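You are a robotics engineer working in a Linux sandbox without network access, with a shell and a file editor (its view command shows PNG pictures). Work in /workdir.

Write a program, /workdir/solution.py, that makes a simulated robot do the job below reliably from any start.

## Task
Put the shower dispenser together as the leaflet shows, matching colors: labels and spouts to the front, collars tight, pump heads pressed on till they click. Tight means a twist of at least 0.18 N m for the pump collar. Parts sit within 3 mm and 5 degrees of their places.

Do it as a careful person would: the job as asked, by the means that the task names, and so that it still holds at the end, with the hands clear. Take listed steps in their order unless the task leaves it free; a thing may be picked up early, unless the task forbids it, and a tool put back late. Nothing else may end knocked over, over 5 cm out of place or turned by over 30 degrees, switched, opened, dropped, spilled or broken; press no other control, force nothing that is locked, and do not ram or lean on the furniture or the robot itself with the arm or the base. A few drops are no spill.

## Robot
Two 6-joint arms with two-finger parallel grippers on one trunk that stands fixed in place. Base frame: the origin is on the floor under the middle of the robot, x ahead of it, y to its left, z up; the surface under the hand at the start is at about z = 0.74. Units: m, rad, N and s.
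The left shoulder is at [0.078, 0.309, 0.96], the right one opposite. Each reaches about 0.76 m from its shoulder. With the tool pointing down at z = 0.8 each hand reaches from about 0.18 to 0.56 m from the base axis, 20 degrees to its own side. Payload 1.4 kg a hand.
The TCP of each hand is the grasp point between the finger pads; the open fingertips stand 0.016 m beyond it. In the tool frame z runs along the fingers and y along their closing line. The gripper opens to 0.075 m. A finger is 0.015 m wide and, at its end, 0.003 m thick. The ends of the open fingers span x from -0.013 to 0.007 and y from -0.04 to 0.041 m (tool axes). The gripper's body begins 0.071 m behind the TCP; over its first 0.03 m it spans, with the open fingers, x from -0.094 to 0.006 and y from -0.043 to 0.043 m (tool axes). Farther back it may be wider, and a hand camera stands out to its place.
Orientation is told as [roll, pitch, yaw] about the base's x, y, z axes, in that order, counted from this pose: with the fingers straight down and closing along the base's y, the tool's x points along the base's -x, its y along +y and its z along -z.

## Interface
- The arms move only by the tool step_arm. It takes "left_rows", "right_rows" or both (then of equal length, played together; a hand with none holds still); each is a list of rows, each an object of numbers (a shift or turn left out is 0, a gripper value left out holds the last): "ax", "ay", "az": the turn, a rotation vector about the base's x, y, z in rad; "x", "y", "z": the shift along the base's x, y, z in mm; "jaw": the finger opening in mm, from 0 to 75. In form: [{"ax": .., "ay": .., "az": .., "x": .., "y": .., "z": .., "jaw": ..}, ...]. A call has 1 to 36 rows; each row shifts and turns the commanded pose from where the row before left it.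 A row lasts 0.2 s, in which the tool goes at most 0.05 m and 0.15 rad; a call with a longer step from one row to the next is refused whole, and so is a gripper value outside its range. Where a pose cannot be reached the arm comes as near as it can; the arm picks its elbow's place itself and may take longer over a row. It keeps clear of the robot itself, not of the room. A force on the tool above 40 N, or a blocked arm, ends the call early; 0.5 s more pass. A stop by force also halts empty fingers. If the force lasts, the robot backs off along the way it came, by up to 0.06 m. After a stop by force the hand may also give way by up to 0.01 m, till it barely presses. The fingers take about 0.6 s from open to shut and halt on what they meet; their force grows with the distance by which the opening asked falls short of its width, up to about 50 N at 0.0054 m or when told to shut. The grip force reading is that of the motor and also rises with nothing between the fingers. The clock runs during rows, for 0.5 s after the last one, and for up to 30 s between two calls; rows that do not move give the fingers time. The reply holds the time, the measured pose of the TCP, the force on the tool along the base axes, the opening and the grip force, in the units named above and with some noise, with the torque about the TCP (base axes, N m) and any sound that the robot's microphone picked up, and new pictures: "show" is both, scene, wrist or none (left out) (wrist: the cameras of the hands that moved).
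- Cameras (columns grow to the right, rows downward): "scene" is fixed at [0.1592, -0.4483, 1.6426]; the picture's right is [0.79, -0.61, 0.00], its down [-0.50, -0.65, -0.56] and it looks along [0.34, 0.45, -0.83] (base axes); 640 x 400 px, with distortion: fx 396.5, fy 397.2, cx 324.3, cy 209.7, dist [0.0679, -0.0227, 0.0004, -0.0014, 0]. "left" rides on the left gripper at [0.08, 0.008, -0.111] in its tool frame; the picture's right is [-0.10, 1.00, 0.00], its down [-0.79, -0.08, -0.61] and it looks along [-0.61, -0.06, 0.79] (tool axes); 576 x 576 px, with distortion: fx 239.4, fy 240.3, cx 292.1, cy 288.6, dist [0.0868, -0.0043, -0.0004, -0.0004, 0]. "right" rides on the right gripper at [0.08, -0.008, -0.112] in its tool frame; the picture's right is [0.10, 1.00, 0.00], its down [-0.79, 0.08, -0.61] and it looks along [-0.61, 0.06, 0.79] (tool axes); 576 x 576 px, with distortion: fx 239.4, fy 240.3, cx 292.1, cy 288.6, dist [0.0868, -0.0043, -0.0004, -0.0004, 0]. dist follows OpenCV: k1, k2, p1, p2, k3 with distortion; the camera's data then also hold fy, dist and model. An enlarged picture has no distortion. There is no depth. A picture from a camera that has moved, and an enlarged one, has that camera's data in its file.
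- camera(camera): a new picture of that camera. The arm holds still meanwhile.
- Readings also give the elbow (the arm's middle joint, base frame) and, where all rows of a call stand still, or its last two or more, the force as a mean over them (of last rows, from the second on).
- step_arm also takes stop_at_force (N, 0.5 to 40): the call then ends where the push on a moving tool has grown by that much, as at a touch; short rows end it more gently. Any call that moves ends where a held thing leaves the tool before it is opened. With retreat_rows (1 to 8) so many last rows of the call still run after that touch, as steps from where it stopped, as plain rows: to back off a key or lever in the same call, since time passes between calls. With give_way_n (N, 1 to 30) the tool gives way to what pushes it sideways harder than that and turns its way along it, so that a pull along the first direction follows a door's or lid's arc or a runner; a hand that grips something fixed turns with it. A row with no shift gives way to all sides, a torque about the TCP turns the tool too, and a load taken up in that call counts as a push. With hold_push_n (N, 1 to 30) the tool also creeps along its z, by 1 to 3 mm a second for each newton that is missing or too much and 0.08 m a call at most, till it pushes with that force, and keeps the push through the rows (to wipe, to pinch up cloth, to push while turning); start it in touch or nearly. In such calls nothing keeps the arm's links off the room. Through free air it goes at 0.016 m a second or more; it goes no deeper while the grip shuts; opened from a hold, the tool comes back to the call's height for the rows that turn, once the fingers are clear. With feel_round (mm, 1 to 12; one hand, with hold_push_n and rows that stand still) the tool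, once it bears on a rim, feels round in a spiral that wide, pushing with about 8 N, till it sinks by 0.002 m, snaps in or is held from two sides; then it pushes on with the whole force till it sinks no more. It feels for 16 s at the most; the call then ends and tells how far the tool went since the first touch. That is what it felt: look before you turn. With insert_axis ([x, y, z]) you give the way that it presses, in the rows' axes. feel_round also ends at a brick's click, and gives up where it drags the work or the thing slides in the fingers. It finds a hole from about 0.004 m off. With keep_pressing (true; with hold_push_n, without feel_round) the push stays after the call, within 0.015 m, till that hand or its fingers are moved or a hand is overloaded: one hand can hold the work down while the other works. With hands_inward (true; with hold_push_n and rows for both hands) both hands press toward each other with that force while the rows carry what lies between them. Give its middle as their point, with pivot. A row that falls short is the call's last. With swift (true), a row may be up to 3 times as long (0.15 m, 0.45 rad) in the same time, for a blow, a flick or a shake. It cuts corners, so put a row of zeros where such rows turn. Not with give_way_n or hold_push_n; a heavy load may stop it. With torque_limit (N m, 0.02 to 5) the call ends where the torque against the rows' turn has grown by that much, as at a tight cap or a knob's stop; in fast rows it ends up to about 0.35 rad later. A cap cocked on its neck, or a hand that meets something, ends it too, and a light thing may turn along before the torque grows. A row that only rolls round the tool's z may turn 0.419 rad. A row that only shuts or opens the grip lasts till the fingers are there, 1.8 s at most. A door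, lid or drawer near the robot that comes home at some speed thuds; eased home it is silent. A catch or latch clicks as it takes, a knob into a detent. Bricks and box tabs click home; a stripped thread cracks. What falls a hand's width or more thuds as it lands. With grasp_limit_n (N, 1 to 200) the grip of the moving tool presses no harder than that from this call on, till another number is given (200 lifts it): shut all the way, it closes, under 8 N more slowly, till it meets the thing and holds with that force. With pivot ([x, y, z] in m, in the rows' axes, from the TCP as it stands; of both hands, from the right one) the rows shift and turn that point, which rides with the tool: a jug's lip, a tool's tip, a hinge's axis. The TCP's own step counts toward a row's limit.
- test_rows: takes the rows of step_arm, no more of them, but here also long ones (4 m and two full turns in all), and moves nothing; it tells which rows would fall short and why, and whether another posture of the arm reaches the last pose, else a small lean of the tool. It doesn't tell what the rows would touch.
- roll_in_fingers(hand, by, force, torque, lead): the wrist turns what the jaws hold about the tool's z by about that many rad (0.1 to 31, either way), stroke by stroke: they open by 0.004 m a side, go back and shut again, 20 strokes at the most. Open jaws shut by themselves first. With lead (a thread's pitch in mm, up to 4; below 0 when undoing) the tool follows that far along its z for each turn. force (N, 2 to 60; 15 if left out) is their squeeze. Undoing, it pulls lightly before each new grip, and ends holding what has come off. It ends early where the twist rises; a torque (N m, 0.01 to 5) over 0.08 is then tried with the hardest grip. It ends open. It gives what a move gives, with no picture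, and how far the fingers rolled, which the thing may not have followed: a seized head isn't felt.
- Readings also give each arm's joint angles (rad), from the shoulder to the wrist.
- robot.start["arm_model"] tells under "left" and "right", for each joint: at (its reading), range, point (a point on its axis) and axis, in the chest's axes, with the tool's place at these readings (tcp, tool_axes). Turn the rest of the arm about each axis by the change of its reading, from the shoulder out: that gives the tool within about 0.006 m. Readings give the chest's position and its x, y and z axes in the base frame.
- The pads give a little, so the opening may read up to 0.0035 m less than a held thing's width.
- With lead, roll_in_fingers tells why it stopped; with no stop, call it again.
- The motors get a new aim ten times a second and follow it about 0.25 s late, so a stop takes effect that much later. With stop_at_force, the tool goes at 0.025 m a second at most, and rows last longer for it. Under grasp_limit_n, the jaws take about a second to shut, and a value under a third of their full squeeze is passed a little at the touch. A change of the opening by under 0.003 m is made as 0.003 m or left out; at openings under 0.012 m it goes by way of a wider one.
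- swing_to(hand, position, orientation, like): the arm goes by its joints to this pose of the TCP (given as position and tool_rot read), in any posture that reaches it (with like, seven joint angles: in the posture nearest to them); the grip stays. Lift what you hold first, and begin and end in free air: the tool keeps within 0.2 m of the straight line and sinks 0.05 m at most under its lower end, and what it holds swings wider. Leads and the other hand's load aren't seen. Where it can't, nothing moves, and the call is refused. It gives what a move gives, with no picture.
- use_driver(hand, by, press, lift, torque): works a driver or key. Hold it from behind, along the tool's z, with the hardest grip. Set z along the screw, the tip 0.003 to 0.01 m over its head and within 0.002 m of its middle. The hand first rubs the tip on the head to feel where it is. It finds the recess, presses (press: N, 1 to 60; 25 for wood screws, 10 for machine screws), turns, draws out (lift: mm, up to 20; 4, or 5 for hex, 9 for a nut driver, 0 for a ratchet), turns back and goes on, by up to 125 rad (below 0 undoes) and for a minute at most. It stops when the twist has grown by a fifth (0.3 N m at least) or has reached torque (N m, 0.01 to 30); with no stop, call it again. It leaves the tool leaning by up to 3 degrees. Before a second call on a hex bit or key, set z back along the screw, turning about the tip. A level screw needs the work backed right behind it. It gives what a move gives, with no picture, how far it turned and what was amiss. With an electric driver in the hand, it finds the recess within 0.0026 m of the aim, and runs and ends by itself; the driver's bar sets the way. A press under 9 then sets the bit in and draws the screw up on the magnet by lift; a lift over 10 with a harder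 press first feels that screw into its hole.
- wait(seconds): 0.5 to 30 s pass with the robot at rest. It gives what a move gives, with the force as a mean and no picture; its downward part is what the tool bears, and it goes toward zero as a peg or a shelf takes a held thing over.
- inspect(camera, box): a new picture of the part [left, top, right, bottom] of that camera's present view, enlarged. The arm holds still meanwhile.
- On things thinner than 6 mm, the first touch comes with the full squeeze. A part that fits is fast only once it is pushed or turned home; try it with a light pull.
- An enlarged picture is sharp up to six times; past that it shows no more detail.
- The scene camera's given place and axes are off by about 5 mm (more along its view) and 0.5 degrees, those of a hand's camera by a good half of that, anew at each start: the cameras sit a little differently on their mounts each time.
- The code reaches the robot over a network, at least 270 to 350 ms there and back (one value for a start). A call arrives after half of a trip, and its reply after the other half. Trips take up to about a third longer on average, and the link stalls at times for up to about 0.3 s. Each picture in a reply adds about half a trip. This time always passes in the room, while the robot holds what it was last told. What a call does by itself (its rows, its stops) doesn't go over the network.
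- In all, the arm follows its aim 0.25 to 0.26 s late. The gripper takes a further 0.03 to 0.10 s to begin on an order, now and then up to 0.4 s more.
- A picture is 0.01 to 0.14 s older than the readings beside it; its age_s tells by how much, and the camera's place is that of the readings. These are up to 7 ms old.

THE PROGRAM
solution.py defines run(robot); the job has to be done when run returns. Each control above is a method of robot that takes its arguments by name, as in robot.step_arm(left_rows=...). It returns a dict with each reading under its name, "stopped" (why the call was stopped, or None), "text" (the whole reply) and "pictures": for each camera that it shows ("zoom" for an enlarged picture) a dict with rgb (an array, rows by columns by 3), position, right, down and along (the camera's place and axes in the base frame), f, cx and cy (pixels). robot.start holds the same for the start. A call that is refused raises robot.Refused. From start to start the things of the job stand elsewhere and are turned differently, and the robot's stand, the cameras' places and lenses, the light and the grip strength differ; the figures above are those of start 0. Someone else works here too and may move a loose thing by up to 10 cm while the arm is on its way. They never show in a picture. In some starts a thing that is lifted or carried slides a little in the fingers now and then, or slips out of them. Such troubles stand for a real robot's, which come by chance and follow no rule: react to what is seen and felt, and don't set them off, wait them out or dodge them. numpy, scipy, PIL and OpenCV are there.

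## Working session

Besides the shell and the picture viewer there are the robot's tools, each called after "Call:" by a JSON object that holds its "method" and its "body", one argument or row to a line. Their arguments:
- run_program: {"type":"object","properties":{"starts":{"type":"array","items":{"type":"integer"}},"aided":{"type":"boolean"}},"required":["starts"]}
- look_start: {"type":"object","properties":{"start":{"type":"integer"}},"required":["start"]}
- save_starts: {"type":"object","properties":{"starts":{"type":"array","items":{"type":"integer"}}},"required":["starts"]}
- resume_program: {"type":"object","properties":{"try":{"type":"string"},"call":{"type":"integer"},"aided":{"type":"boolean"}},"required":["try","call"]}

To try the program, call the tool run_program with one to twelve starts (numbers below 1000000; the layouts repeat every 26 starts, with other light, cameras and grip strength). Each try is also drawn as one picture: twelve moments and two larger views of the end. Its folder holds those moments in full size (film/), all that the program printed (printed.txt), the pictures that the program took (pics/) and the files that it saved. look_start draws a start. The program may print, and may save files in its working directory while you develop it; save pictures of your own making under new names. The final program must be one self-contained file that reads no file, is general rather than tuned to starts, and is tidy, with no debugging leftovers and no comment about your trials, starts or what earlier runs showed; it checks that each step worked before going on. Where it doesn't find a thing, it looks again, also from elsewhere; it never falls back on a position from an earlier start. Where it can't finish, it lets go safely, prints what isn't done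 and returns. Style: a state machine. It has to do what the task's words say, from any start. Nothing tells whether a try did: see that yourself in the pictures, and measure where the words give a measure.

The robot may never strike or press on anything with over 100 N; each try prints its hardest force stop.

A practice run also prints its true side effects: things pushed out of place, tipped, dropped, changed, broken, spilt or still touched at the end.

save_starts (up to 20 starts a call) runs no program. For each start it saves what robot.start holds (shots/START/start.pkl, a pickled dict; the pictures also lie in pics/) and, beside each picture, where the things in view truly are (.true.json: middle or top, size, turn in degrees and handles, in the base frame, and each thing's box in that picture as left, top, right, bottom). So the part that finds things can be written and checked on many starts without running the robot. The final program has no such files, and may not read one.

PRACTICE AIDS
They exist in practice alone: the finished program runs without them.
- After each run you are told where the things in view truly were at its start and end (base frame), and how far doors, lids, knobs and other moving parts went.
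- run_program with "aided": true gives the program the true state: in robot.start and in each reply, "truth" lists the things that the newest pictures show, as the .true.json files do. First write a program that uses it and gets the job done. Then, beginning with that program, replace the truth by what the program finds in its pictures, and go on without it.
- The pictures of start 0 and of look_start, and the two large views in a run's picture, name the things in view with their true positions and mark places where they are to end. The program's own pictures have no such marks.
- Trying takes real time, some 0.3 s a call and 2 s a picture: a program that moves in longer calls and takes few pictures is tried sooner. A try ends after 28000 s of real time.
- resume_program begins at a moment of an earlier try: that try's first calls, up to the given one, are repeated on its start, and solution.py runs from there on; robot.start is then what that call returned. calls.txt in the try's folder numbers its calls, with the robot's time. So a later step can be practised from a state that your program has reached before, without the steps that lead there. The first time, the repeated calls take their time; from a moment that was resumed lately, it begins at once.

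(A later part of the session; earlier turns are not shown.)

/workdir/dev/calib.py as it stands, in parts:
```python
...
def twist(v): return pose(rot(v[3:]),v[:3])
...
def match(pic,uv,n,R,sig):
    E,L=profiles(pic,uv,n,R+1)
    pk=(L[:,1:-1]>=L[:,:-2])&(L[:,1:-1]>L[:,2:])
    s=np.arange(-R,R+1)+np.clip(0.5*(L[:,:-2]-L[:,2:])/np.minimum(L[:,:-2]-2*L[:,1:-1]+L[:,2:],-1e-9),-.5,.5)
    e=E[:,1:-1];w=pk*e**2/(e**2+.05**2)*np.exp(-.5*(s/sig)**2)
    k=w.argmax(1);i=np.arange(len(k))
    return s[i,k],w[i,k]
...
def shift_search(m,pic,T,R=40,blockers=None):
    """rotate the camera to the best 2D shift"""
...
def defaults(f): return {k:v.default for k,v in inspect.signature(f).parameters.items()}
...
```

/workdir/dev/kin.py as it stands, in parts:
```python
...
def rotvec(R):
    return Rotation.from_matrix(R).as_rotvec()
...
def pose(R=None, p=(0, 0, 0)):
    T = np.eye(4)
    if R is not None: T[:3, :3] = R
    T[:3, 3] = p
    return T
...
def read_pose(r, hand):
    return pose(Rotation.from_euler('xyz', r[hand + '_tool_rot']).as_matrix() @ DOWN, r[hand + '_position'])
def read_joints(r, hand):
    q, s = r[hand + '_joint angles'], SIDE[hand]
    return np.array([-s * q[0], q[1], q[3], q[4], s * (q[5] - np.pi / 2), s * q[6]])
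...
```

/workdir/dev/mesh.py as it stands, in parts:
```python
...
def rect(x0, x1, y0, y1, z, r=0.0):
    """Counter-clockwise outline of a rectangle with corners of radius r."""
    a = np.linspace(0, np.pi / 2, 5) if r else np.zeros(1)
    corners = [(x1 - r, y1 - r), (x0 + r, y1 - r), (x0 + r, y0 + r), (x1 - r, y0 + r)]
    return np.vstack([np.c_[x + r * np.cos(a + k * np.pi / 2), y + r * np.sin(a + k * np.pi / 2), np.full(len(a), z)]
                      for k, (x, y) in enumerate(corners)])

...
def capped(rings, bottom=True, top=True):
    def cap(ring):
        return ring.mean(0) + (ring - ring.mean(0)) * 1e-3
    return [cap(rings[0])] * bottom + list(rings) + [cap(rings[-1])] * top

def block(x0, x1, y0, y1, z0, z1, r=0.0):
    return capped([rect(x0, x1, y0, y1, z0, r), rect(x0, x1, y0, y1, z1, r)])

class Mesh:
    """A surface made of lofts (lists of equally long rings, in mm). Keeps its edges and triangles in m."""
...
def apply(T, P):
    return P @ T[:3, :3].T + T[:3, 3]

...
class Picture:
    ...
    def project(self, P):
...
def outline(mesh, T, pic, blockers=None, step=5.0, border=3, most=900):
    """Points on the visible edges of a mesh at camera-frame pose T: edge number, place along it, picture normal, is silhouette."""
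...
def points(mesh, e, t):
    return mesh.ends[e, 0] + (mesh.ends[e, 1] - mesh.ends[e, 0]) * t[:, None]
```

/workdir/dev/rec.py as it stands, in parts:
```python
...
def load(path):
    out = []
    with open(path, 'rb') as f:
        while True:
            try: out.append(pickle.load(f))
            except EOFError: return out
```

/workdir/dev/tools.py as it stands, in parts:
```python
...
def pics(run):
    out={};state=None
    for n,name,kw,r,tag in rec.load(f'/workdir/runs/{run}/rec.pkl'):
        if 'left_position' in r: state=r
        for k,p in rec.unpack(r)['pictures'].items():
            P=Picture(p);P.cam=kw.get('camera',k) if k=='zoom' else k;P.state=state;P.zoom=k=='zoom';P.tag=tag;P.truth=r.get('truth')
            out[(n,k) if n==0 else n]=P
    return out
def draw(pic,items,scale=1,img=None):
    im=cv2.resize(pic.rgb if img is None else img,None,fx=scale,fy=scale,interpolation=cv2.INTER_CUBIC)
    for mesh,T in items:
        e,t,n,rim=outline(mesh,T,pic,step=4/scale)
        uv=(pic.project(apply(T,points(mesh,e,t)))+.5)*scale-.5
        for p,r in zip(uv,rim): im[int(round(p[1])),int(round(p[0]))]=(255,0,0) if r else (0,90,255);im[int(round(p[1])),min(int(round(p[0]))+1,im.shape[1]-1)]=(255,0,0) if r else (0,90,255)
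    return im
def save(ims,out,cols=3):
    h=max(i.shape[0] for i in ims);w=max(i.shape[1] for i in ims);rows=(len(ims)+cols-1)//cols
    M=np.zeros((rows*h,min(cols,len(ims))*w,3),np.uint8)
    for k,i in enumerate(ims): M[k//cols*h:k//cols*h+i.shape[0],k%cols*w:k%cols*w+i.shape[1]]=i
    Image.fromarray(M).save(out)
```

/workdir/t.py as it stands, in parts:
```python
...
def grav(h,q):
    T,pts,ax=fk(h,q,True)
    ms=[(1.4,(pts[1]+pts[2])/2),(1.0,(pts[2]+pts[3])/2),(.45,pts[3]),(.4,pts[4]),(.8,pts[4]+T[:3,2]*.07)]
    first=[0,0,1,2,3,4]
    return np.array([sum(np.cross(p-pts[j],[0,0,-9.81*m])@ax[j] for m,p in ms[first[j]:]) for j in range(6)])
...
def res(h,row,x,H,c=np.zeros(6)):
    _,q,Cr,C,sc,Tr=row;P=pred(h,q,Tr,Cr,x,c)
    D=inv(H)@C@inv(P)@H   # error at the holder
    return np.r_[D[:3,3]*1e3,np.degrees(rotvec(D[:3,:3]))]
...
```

```bash
cd /workdir; cat > t2.py <<'EOF'
import sys;sys.path.insert(0,'dev')
from calib import *
from scipy.optimize import minimize
exec(open('t.py').read().split('data=pickle')[1].split('\n',1)[1].split('out={}')[0])
out=pickle.load(open('err007b.pkl','rb'))
D={}
for (s,h),(rows,Hc,x) in out.items():
    cmd=None;errs=[]
    for n,name,kw,r,tag in rec.load(f'runs/007_start{s}/rec.pkl'):
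        if n==0: cmd=read_pose(r,h)
        for row in kw.get(h+'_rows',[]):
            cmd=pose(rot([row.get(k,0) for k in('ax','ay','az')])@cmd[:3,:3],cmd[:3,3]+np.array([row.get(k,0) for k in 'xyz'])*1e-3)
        if 'left_position' in r: st=r
        if name=='camera' and kw['camera']==h: errs.append((read_joints(st,h),ik(h,cmd)[0]-read_joints(st,h)))
    Y=[];F={}
    for r in rows:
        q=r[1];e=[b for a,b in errs if np.abs(a-q).max()<1e-6][0]
        r0=res(h,r,x,Hc);J=np.array([(r0-res(h,r,x+np.eye(12)[k]*1e-5,Hc))/1e-5 for k in range(12)]).T
        Y.append(r0+J@x);g=grav(h,q)
        B=np.zeros((6,6));B[:3,:3]=np.eye(3)*1e3
        for k in range(3): B[:3,3+k]=np.cross(np.eye(3)[k],Hc[:3,3]-[.06,.3*SIDE[h],.92])*1e3;B[3+k,3+k]=57.3
        T,pts,ax=fk(h,q,True);Ls=np.array([np.r_[(pts[k+1]-pts[k])/np.linalg.norm(pts[k+1]-pts[k])*1e3,0,0,0] for k in (1,2,3)]).T
        f=dict(off=J[:,:6],mt=J[:,6:9],mr=J[:,9:],bt=B[:,:3],br=B[:,3:],link=Ls,grav=J[:,:6]*g,sgng=J[:,:6]*np.tanh(g/.3),fric=J[:,:6]*e*57,gain=J[:,:6]*(q-[0,.3,1.5,1,0,0]),s1=np.c_[J[:,:6]*np.sin(q),J[:,:6]*np.cos(q)],s2=np.c_[J[:,:6]*np.sin(2*q),J[:,:6]*np.cos(2*q)])
        for k,v in f.items(): F.setdefault(k,[]).append(v)
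    D[s,h]=(np.concatenate(Y),{k:np.vstack(v) for k,v in F.items()},[j for j in F['off']])
from scipy.linalg import block_diag
names=list(F)
def nll(z,names):
    tot=0
    for Y,F,Js in D.values():
        K=np.diag(np.tile(np.exp(2*np.r_[[z[0]]*3,[z[1]]*3]),len(Y)//6))+block_diag(*[J@J.T for J in Js])*np.exp(2*z[2])
        for k,n in enumerate(names): K=K+F[n]@F[n].T*np.exp(2*z[3+k])
        L=np.linalg.cholesky(K);a=np.linalg.solve(L,Y);tot+=np.log(np.diag(L)).sum()+.5*(len(Y)+6)*np.log(1+a@a/6)
    return tot
def run(ns):
    z=np.log([.5,.15,.001]+[.02 if n=='off' else .003 for n in ns]);r=minimize(nll,z,args=(ns,),method='L-BFGS-B')
    print(round(r.fun,1),np.exp(r.x[:2]),'white %.4f'%np.exp(r.x[2]),{n:round(float(np.exp(v)),4) for n,v in zip(ns,r.x[3:])})
base=['off','mt','mr'];run(base)
for n in names[3:]: run(base+[n])
run(names)
pickle.dump(D,open('errD.pkl','wb'))
EOF
time python3 t2.py
```

```text
726.9 [1.399 0.181] white 0.0015 {'off': 0.0251, 'mt': 0.0034, 'mr': 0.005}
631.4 [0.874 0.189] white 0.0013 {'off': 0.0234, 'mt': 0.0027, 'mr': 0.0034, 'bt': 0.0065}
703.2 [1.318 0.17 ] white 0.0013 {'off': 0.0256, 'mt': 0.0035, 'mr': 0.0049, 'br': 0.0096}
682.8 [1.033 0.191] white 0.0014 {'off': 0.022, 'mt': 0.003, 'mr': 0.0053, 'link': 0.0042}
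717.2 [1.247 0.193] white 0.0013 {'off': 0.0289, 'mt': 0.0033, 'mr': 0.0052, 'grav': 0.0014}
725.7 [1.399 0.181] white 0.0014 {'off': 0.0249, 'mt': 0.0034, 'mr': 0.005, 'sgng': 0.004}
719.4 [1.302 0.184] white 0.0010 {'off': 0.0245, 'mt': 0.0034, 'mr': 0.0047, 'fric': 0.0032}
701.6 [1.046 0.215] white 0.0008 {'off': 0.0286, 'mt': 0.0028, 'mr': 0.0054, 'gain': 0.0091}
703.7 [1.071 0.212] white 0.0008 {'off': 0.0277, 'mt': 0.0029, 'mr': 0.0054, 's1': 0.0084}
707.5 [1.108 0.209] white 0.0008 {'off': 0.0284, 'mt': 0.0029, 'mr': 0.0053, 's2': 0.004}
553.1 [0.63  0.174] white 0.0000 {'off': 0.0235, 'mt': 0.0029, 'mr': 0.003, 'bt': 0.006, 'br': 0.0093, 'link': 0.001, 'grav': 0.0008, 'sgng': 0.0038, 'fric': 0.0033, 'gain': 0.0, 's1': 0.0001, 's2': 0.0007}
real	0m4.639s
user	0m8.189s
sys	0m0.100s
```

```bash
cd /workdir; cat > t3.py <<'EOF'
import sys;sys.path.insert(0,'dev')
from calib import *
D=pickle.load(open('errD.pkl','rb'));out=pickle.load(open('err007b.pkl','rb'))
sd=dict(off=.0235,mt=.0029,mr=.003,bt=.006,br=.0093,grav=.0008,sgng=.0038,fric=.0033)
for (s,h),(Y,F,Js) in D.items():
    A=np.hstack([F[n]*v for n,v in sd.items()]);W=np.tile([1/.6]*3+[1/.17]*3,len(Y)//6)
    x=np.linalg.solve((A*W[:,None]).T@(A*W[:,None])+np.eye(A.shape[1]),(A*W[:,None]).T@(Y*W))
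    o=0;X={}
    for n,v in sd.items(): k=F[n].shape[1];X[n]=x[o:o+k]*v;o+=k
    st=pickle.load(open(f'shots/{s}/start.pkl','rb'));q=read_joints(st,h)
    def err(q):
        T=fk(h,q+X['off']);b=np.array([.06,.3*SIDE[h],.92]);return (rot(X['br'])@(T[:3,3]-b)+b+X['bt']-fk(h,q)[:3,3])*1e3
    print(s,h[0],'off',np.degrees(X['off']).round(1),'bt',(X['bt']*1e3).round(0),'br',np.degrees(X['br']).round(1),'mt',(X['mt']*1e3).round(1),'tcp0',err(q).round(0),'mid',err(out[s,h][0][0][1]).round(0))
    print('      grav',np.degrees(X['grav']).round(2),'sg',np.degrees(X['sgng']).round(2),'fr',np.degrees(X['fric']).round(2),'rms',np.sqrt(((Y-A@x).reshape(-1,6)**2).mean(0)).round(2))
# stiffness
X=[];Y=[]
for s in (7,10,2,4):
  cmd={};X=[];Y=[]
  for n,name,kw,r,tag in rec.load(f'runs/007_start{s}/rec.pkl'):
    for h in SIDE:
        if n==0: cmd[h]=read_pose(r,h)
        for row in kw.get(h+'_rows',[]):
            cmd[h]=pose(rot([row.get(k,0) for k in('ax','ay','az')])@cmd[h][:3,:3],cmd[h][:3,3]+np.array([row.get(k,0) for k in 'xyz'])*1e-3)
        if h+'_rows' in kw:
            q=read_joints(r,h);T,pts,ax=fk(h,q,True);Fv=np.array(r.get(h+'_mean force',r[h+'_contact_force']))
            tau=np.array([np.cross(T[:3,3]-pts[j],Fv)@ax[j]+np.array(r[h+'_torque'])@ax[j] for j in range(6)])
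            X.append(q-ik(h,cmd[h])[0]);Y.append(tau)
  X=np.array(X);Y=np.array(Y)
  print(s,'k',[np.polyfit(X[:,j],Y[:,j],1).round(2).tolist() for j in range(6)],'corr',[round(np.corrcoef(X[:,j],Y[:,j])[0,1],2) for j in range(6)])
  print('   lo',np.degrees(np.percentile(X,10,axis=0)).round(2),'hi',np.degrees(np.percentile(X,90,axis=0)).round(2))
EOF
time python3 t3.py
```

```text
7 l off [-0.1  0.1  0.7  1.2  0.2  1.6] bt [8. 1. 4.] br [ 0.1 -0.6 -0.1] mt [-1.3  3.  -9. ] tcp0 [2. 5. 4.] mid [-0.  4.  3.]
      grav [0.   0.06 0.03 0.02 0.   0.  ] sg [0.   0.   0.02 0.11 0.19 0.  ] fr [-0.5  -0.1   0.04  0.04 -0.14 -0.1 ] rms [0.43 0.47 0.58 0.17 0.15 0.15]
7 r off [ 0.3 -0.5  0.2 -2.8  0.3  2.3] bt [-10.   1.  -2.] br [-0.1 -0.8 -0.1] mt [-3.9  0.1 -5.6] tcp0 [-1.  3.  1.] mid [-1.  8.  7.]
      grav [ 0.    0.05  0.01  0.01 -0.    0.  ] sg [ 0.   -0.01  0.01  0.28 -0.02  0.  ] fr [-0.37  0.06  0.03 -0.08 -0.21 -0.11] rms [0.34 0.67 0.96 0.21 0.38 0.11]
10 l off [-0.3  0.8  0.6  2.1  0.8 -0.5] bt [10.  1.  5.] br [-0.2 -0.5  0. ] mt [ 0.5 -1.6  0.3] tcp0 [ 2. 10.  2.] mid [-0.  5. -3.]
      grav [ 0.    0.01  0.03  0.02 -0.    0.  ] sg [ 0.    0.02  0.02  0.21 -0.08  0.  ] fr [-0.43 -0.05 -0.07 -0.09 -0.11 -0.17] rms [0.36 0.59 0.63 0.09 0.2  0.09]
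10 r off [-0.2  0.8 -0.   0.6 -0.2 -1.1] bt [1. 1. 1.] br [-0.1 -1.  -0. ] mt [ 0.6  0.4 -2.6] tcp0 [-2.  0.  3.] mid [-1. -1.  0.]
      grav [ 0.    0.04  0.02  0.    0.   -0.  ] sg [ 0.    0.02 -0.    0.06  0.06 -0.  ] fr [-0.48 -0.    0.04 -0.03 -0.15 -0.1 ] rms [0.43 0.68 0.63 0.22 0.29 0.12]
2 l off [-0.1  0.3  0.5  4.2 -0.1 -1. ] bt [19.  2. -0.] br [-0.3 -0.5 -0.3] mt [ 0.7 -0.7 -1. ] tcp0 [-1.  7.  2.] mid [ 2. 14. -1.]
      grav [ 0.    0.03 -0.    0.    0.    0.  ] sg [0.   0.01 0.01 0.39 0.13 0.  ] fr [-0.43 -0.09 -0.12 -0.17 -0.13 -0.05] rms [0.4  0.36 0.7  0.26 0.17 0.18]
2 r off [ 0.3  0.3  0.1  0.8 -1.5  1.4] bt [ 2.  3. -3.] br [-0.3 -0.6  0.1] mt [-0.8 -0.1 -1. ] tcp0 [-3.  1. -0.] mid [ 0.  1. -6.]
      grav [ 0.    0.01  0.01  0.01  0.   -0.  ] sg [ 0.    0.01  0.    0.08  0.13 -0.  ] fr [-0.34 -0.   -0.08 -0.13 -0.11 -0.01] rms [0.33 0.48 0.54 0.12 0.16 0.11]
4 l off [ 0.6 -0.5  0.1 -3.4 -0.6  5.1] bt [-14.   1.   4.] br [ 0.5 -0.2 -0.1] mt [-2.1  4.  -0.5] tcp0 [-0. -6.  4.] mid [-5. -1. 12.]
      grav [ 0.    0.06  0.02  0.01  0.   -0.  ] sg [ 0.   -0.01  0.    0.06  0.15 -0.  ] fr [-0.33 -0.   -0.   -0.03 -0.13 -0.01] rms [0.37 0.55 0.51 0.17 0.11 0.1 ]
4 r off [-0.4 -0.3  1.1  0.6  0.8  0.5] bt [6. 3. 1.] br [-0.3 -0.8 -0.1] mt [-4.9  1.6  0.7] tcp0 [-1.  6.  2.] mid [ 3. -3. -1.]
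      grav [ 0.    0.04  0.02  0.01  0.   -0.  ] sg [ 0.   -0.01  0.03  0.    0.13 -0.  ] fr [-0.35 -0.06 -0.06 -0.06 -0.03 -0.03] rms [0.36 0.51 0.28 0.1  0.13 0.06]
7 k [[27.64, -0.09], [-29.07, 0.23], [76.54, 0.5], [-14.33, 0.47], [-2.52, -0.02], [8.17, 0.05]] corr [np.float64(0.49), np.float64(-0.69), np.float64(0.74), np.float64(-0.26), np.float64(-0.29), np.float64(0.54)]
   lo [-0.35 -0.84 -0.56 -0.7  -0.86 -0.61] hi [0.45 0.81 0.79 1.12 0.76 0.39]
10 k [[21.29, 0.01], [-28.96, 0.18], [46.48, 0.3], [-36.53, 0.35], [-1.47, -0.0], [10.59, 0.01]] corr [np.float64(0.41), np.float64(-0.81), np.float64(0.63), np.float64(-0.45), np.float64(-0.15), np.float64(0.63)]
   lo [-0.53 -1.14 -0.72 -1.01 -0.57 -0.51] hi [0.23 0.88 1.67 0.63 0.69 0.57]
2 k [[27.28, -0.03], [-25.06, 0.25], [32.47, 0.48], [-17.89, 0.35], [-4.53, 0.0], [2.94, 0.02]] corr [np.float64(0.43), np.float64(-0.63), np.float64(0.42), np.float64(-0.26), np.float64(-0.4), np.float64(0.19)]
   lo [-0.31 -0.97 -1.13 -0.98 -0.54 -0.51] hi [0.47 0.97 0.94 0.77 0.51 0.5 ]
4 k [[21.48, -0.1], [-32.31, 0.26], [40.99, 0.41], [-24.33, 0.32], [-1.58, -0.0], [6.49, 0.02]] corr [np.float64(0.32), np.float64(-0.73), np.float64(0.53), np.float64(-0.4), np.float64(-0.15), np.float64(0.46)]
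   lo [-0.48 -1.11 -0.54 -1.46 -0.61 -0.57] hi [0.4  0.93 1.57 0.9  0.86 0.59]
real	0m0.357s
user	0m0.485s
sys	0m0.062s
```

```bash
cd /workdir; cat > t.py <<'EOF'
import sys;sys.path.insert(0,'dev')
from calib import *
ims=[]
for s in (10,2,4):
    ps=pics(f'007_start{s}');ims.append(ps[67].rgb)
p=pics('007_start10');ims.append(cv2.resize(p[0,'scene'].rgb[:200,120:440],None,fx=2,fy=2,interpolation=cv2.INTER_CUBIC))
save([np.uint8(255*(i/255.)**.6) for i in ims],'v/a.png',2)
EOF
python3 t.py
```

```text
(no output)
```

View /workdir/v/a.png

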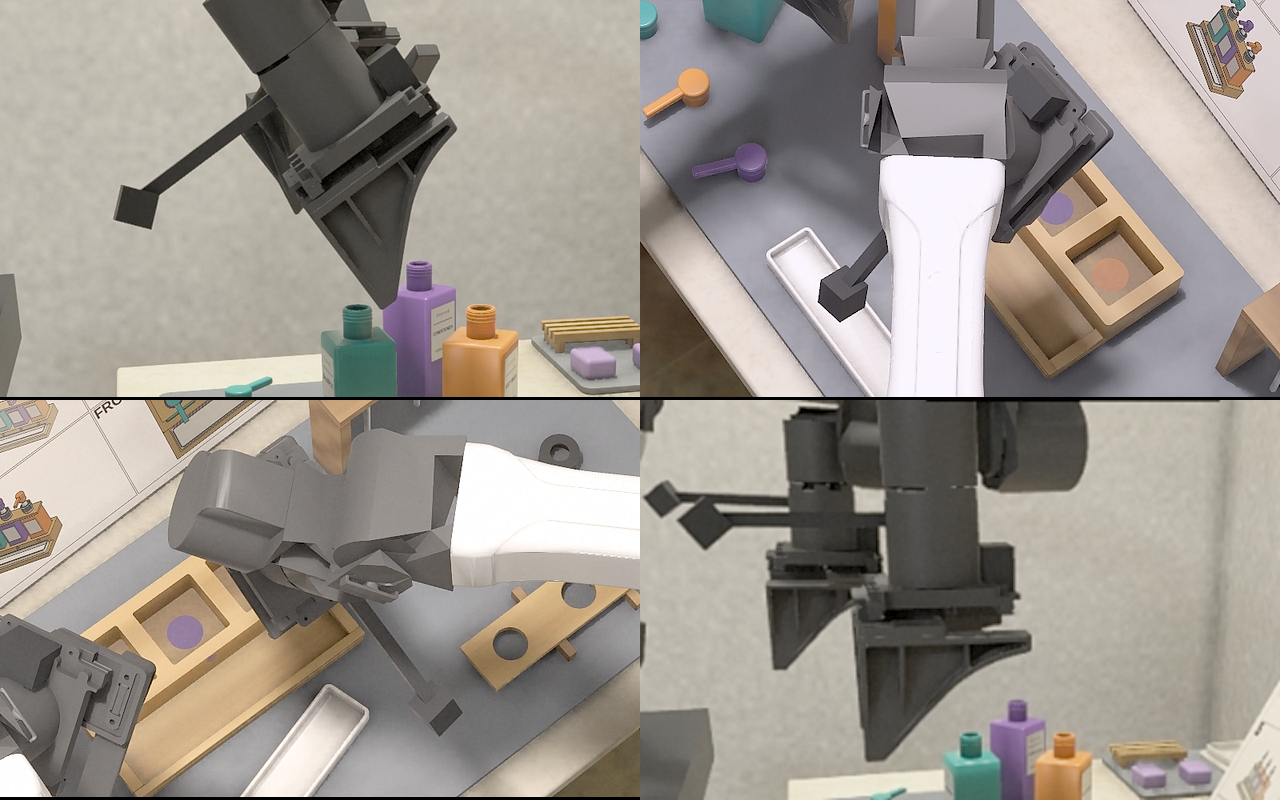

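```bash
cd /workdir; cat >> dev/calib.py <<'EOF'
def merge(items):
    import copy
    m=copy.copy(items[0][0])
    m.ends=np.vstack([apply(T,a.ends) for a,T in items]);m.normals=np.vstack([a.normals@T[:3,:3].T for a,T in items])
    m.sharp=np.concatenate([a.sharp for a,T in items]);m.tris=np.vstack([apply(T,a.tris) for a,T in items]);m.part=np.concatenate([a.part for a,T in items])
    return m
def fingers(w=75,x0=4.5,x1=6.5,xb=6.5,a0=-3,a1=-7,a2=-22,a3=-46,t0=2,t1=3.2,t2=7,t3=17,t4=33,z1=13,z2=-5,z3=-30,g2=0,g3=1,g4=3,dw=0):
    secs=[(-60,-90,xb,g4,t4),(z3,a3,xb,g3,t3),(z2,a2,xb,g2,t2),(z1,a1,x1,0,t1),(16,a0,x0,0,t0)]
    h=w/2+dw
    m=Mesh([capped([rect(a,b,h+g,h+t,z) for z,a,b,g,t in secs]),capped([rect(a,b,-h-t,-h-g,z) for z,a,b,g,t in secs])])
    m.sharp[:]=False
    return m
EOF
cat > t.py <<'EOF'
import sys;sys.path.insert(0,'dev')
from calib import *
body=Mesh([block(-94,8,-50,50,-100,-58)])
views=[];ims=[]
par=defaults(fingers);par.pop('w')
free=['x0','x1','a0','a1','a2','a3','t0','t1','t2','t3','t4','z2','g2','g3','g4','dw']
G=[]
for s in (7,10,2,4):
    ps=pics(f'007_start{s}');g=[]
    for k in (60,64,71):
        p=ps[k];w=p.state['right_gripper_width']*1e3;g.append((p,w))
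    T=inv(p.read)@read_pose(p.state,'right')
    G.append([g,shift_search(fingers(g[0][1]),g[0][0],T,30,apply(T,body.tris)),T])
for sig in (8,6,5,4,3,3,2,2,1.5,1.5,1,1,1):
    nf=len(free);n=nf+6*len(G);H=np.zeros((n,n));b=np.zeros(n);q=[]
    for i,(g,T,T0) in enumerate(G):
        for pic,w in g:
            m=fingers(w,**par);ms=[fingers(w,**{**par,k:par[k]+.05}) for k in free]
            e,t,nn,rim=outline(m,T,pic,apply(T,body.tris),step=3);X=points(m,e,t)
            if w<5: k=np.abs(X[:,1])>.0015+(0.016-X[:,2])*.1;e,t,nn,X=e[k],t[k],nn[k],X[k]
            uv=pic.project(apply(T,X));d,ww=match(pic,uv,nn,int(2.5*sig+1),sig);J=np.zeros((len(d),n))
            for k,mm in enumerate(ms): J[:,k]=((pic.project(apply(T,points(mm,e,t)))-uv)*nn).sum(1)/.05
            for k in range(6): J[:,nf+6*i+k]=((pic.project(apply(T@twist(np.eye(6)[k]*1e-5),X))-uv)*nn).sum(1)/1e-5
            H+=J.T@(J*ww[:,None]);b+=J.T@(ww*d);q.append(ww.mean())
        D=inv(T0)@T;x=np.r_[D[:3,3],rotvec(D[:3,:3])];Pi=np.array([1/.003**2]*3+[1/.002**2]*3)*20
        sl=slice(nf+6*i,nf+6*i+6);H[sl,sl]+=np.diag(Pi);b[sl]-=Pi*x
    H[:nf,:nf]+=np.eye(nf)*5*sig;x=np.linalg.solve(H,b)
    for k,name in enumerate(free): par[name]+=x[k]
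    for i,v in enumerate(G): v[1]=v[1]@twist(x[nf+6*i:nf+6*i+6])
print({k:round(float(v),1) for k,v in par.items()},np.round(q,2))
for g,T,T0 in G: D=inv(T0)@T;print(D[:3,3]*1e3,np.degrees(rotvec(D[:3,:3])),[w for p,w in g])
save([draw(p,[(fingers(w,**par),G[1][1])],1,np.uint8(255*(p.rgb/255.)**.6)) for p,w in G[1][0]],'v/a.png',3)
EOF
python3 t.py
```

```text
{'x0': 6.2, 'x1': 8.7, 'xb': 6.5, 'a0': -3.2, 'a1': -8.0, 'a2': -27.6, 'a3': -46.8, 't0': 2.0, 't1': 1.9, 't2': 7.7, 't3': 15.8, 't4': 33.1, 'z1': 13.0, 'z2': -9.9, 'z3': -30.0, 'g2': 0.7, 'g3': 2.3, 'g4': 3.0, 'dw': -0.1} [0.88 0.7  0.23 0.89 0.7  0.15 0.91 0.7  0.18 0.9  0.73 0.19]
[-4.29   3.978  1.9  ] [-0.01   0.001  0.038] [75.0, 30.599999999999998, 0.0]
[-1.965 -0.011  0.728] [-0.082  0.014  0.049] [74.89999999999999, 30.4, 0.0]
[-2.931 -0.212 -3.27 ] [-0.016  0.015 -0.017] [75.0, 30.5, 0.0]
[ 1.67   4.54  -2.134] [ 0.019 -0.023 -0.035] [75.1, 30.3, 0.0]
```

View /workdir/v/a.png

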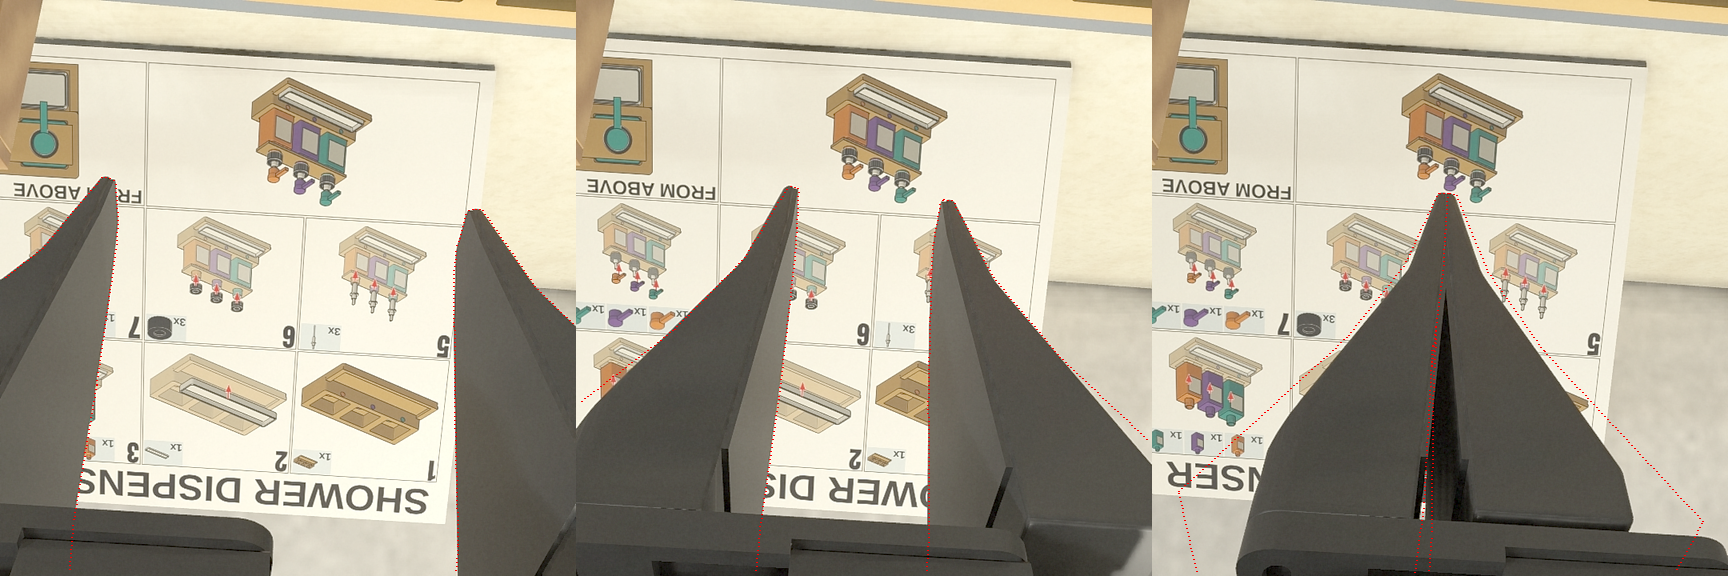

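```bash
cd /workdir && ls -la . dev runs && wc -l dev/*.py
```

```text
.:
total 536
drwxr-xr-x  8 agent agent   4096 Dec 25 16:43 .
drwxr-xr-x 22 root  root    4096 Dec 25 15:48 ..
-rw-r--r--  1 agent agent    625 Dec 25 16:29 E006.pkl
-rw-r--r--  1 agent agent   1094 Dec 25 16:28 cams006.pkl
drwxr-xr-x  3 agent agent   4096 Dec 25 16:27 dev
-rw-r--r--  1 agent agent  55586 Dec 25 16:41 err007.pkl
-rw-r--r--  1 agent agent  56996 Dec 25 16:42 err007b.pkl
-rw-r--r--  1 agent agent 357737 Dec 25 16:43 errD.pkl
-rw-r--r--  1 agent agent   1130 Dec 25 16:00 kin0.py
-rw-r--r--  1 agent agent    740 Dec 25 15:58 mont.py
drwxr-xr-x  2 agent agent   4096 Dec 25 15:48 pics
-rw-r--r--  1 agent agent    906 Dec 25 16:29 rack006.pkl
drwxr-xr-x 11 agent agent   4096 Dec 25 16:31 runs
drwxr-xr-x 15 agent agent   4096 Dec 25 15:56 shots
-rw-r--r--  1 agent agent   1950 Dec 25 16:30 solution.py
drwxr-xr-x  3 agent agent   4096 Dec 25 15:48 start0
-rw-r--r--  1 agent agent   1945 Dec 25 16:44 t.py
-rw-r--r--  1 agent agent   2459 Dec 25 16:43 t2.py
-rw-r--r--  1 agent agent   2085 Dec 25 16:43 t3.py
drwxr-xr-x  2 agent agent   4096 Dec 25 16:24 v

dev:
total 44
drwxr-xr-x 3 agent agent 4096 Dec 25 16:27 .
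drwxr-xr-x 8 agent agent 4096 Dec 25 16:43 ..
drwxr-xr-x 2 agent agent 4096 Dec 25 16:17 __pycache__
-rw-r--r-- 1 agent agent 7168 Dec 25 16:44 calib.py
-rw-r--r-- 1 agent agent 3020 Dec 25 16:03 kin.py
-rw-r--r-- 1 agent agent 6717 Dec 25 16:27 mesh.py
-rw-r--r-- 1 agent agent 1372 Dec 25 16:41 rec.py
-rw-r--r-- 1 agent agent 2779 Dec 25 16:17 simple.py
-rw-r--r-- 1 agent agent 1353 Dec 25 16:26 tools.py

runs:
total 44
drwxr-xr-x 11 agent agent 4096 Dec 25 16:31 .
drwxr-xr-x  8 agent agent 4096 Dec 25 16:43 ..
drwxr-xr-x  4 agent agent 4096 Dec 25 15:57 002_start0
drwxr-xr-x  3 agent agent 4096 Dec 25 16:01 003_start7
drwxr-xr-x  4 agent agent 4096 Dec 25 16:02 004_start7
drwxr-xr-x  4 agent agent 4096 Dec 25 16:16 005_start7
drwxr-xr-x  4 agent agent 4096 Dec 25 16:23 006_start7
drwxr-xr-x  4 agent agent 4096 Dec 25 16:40 007_start10
drwxr-xr-x  4 agent agent 4096 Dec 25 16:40 007_start2
drwxr-xr-x  4 agent agent 4096 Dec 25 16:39 007_start4
drwxr-xr-x  4 agent agent 4096 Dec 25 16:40 007_start7
  106 dev/calib.py
   66 dev/kin.py
  134 dev/mesh.py
   35 dev/rec.py
   49 dev/simple.py
   26 dev/tools.py
  416 total
```

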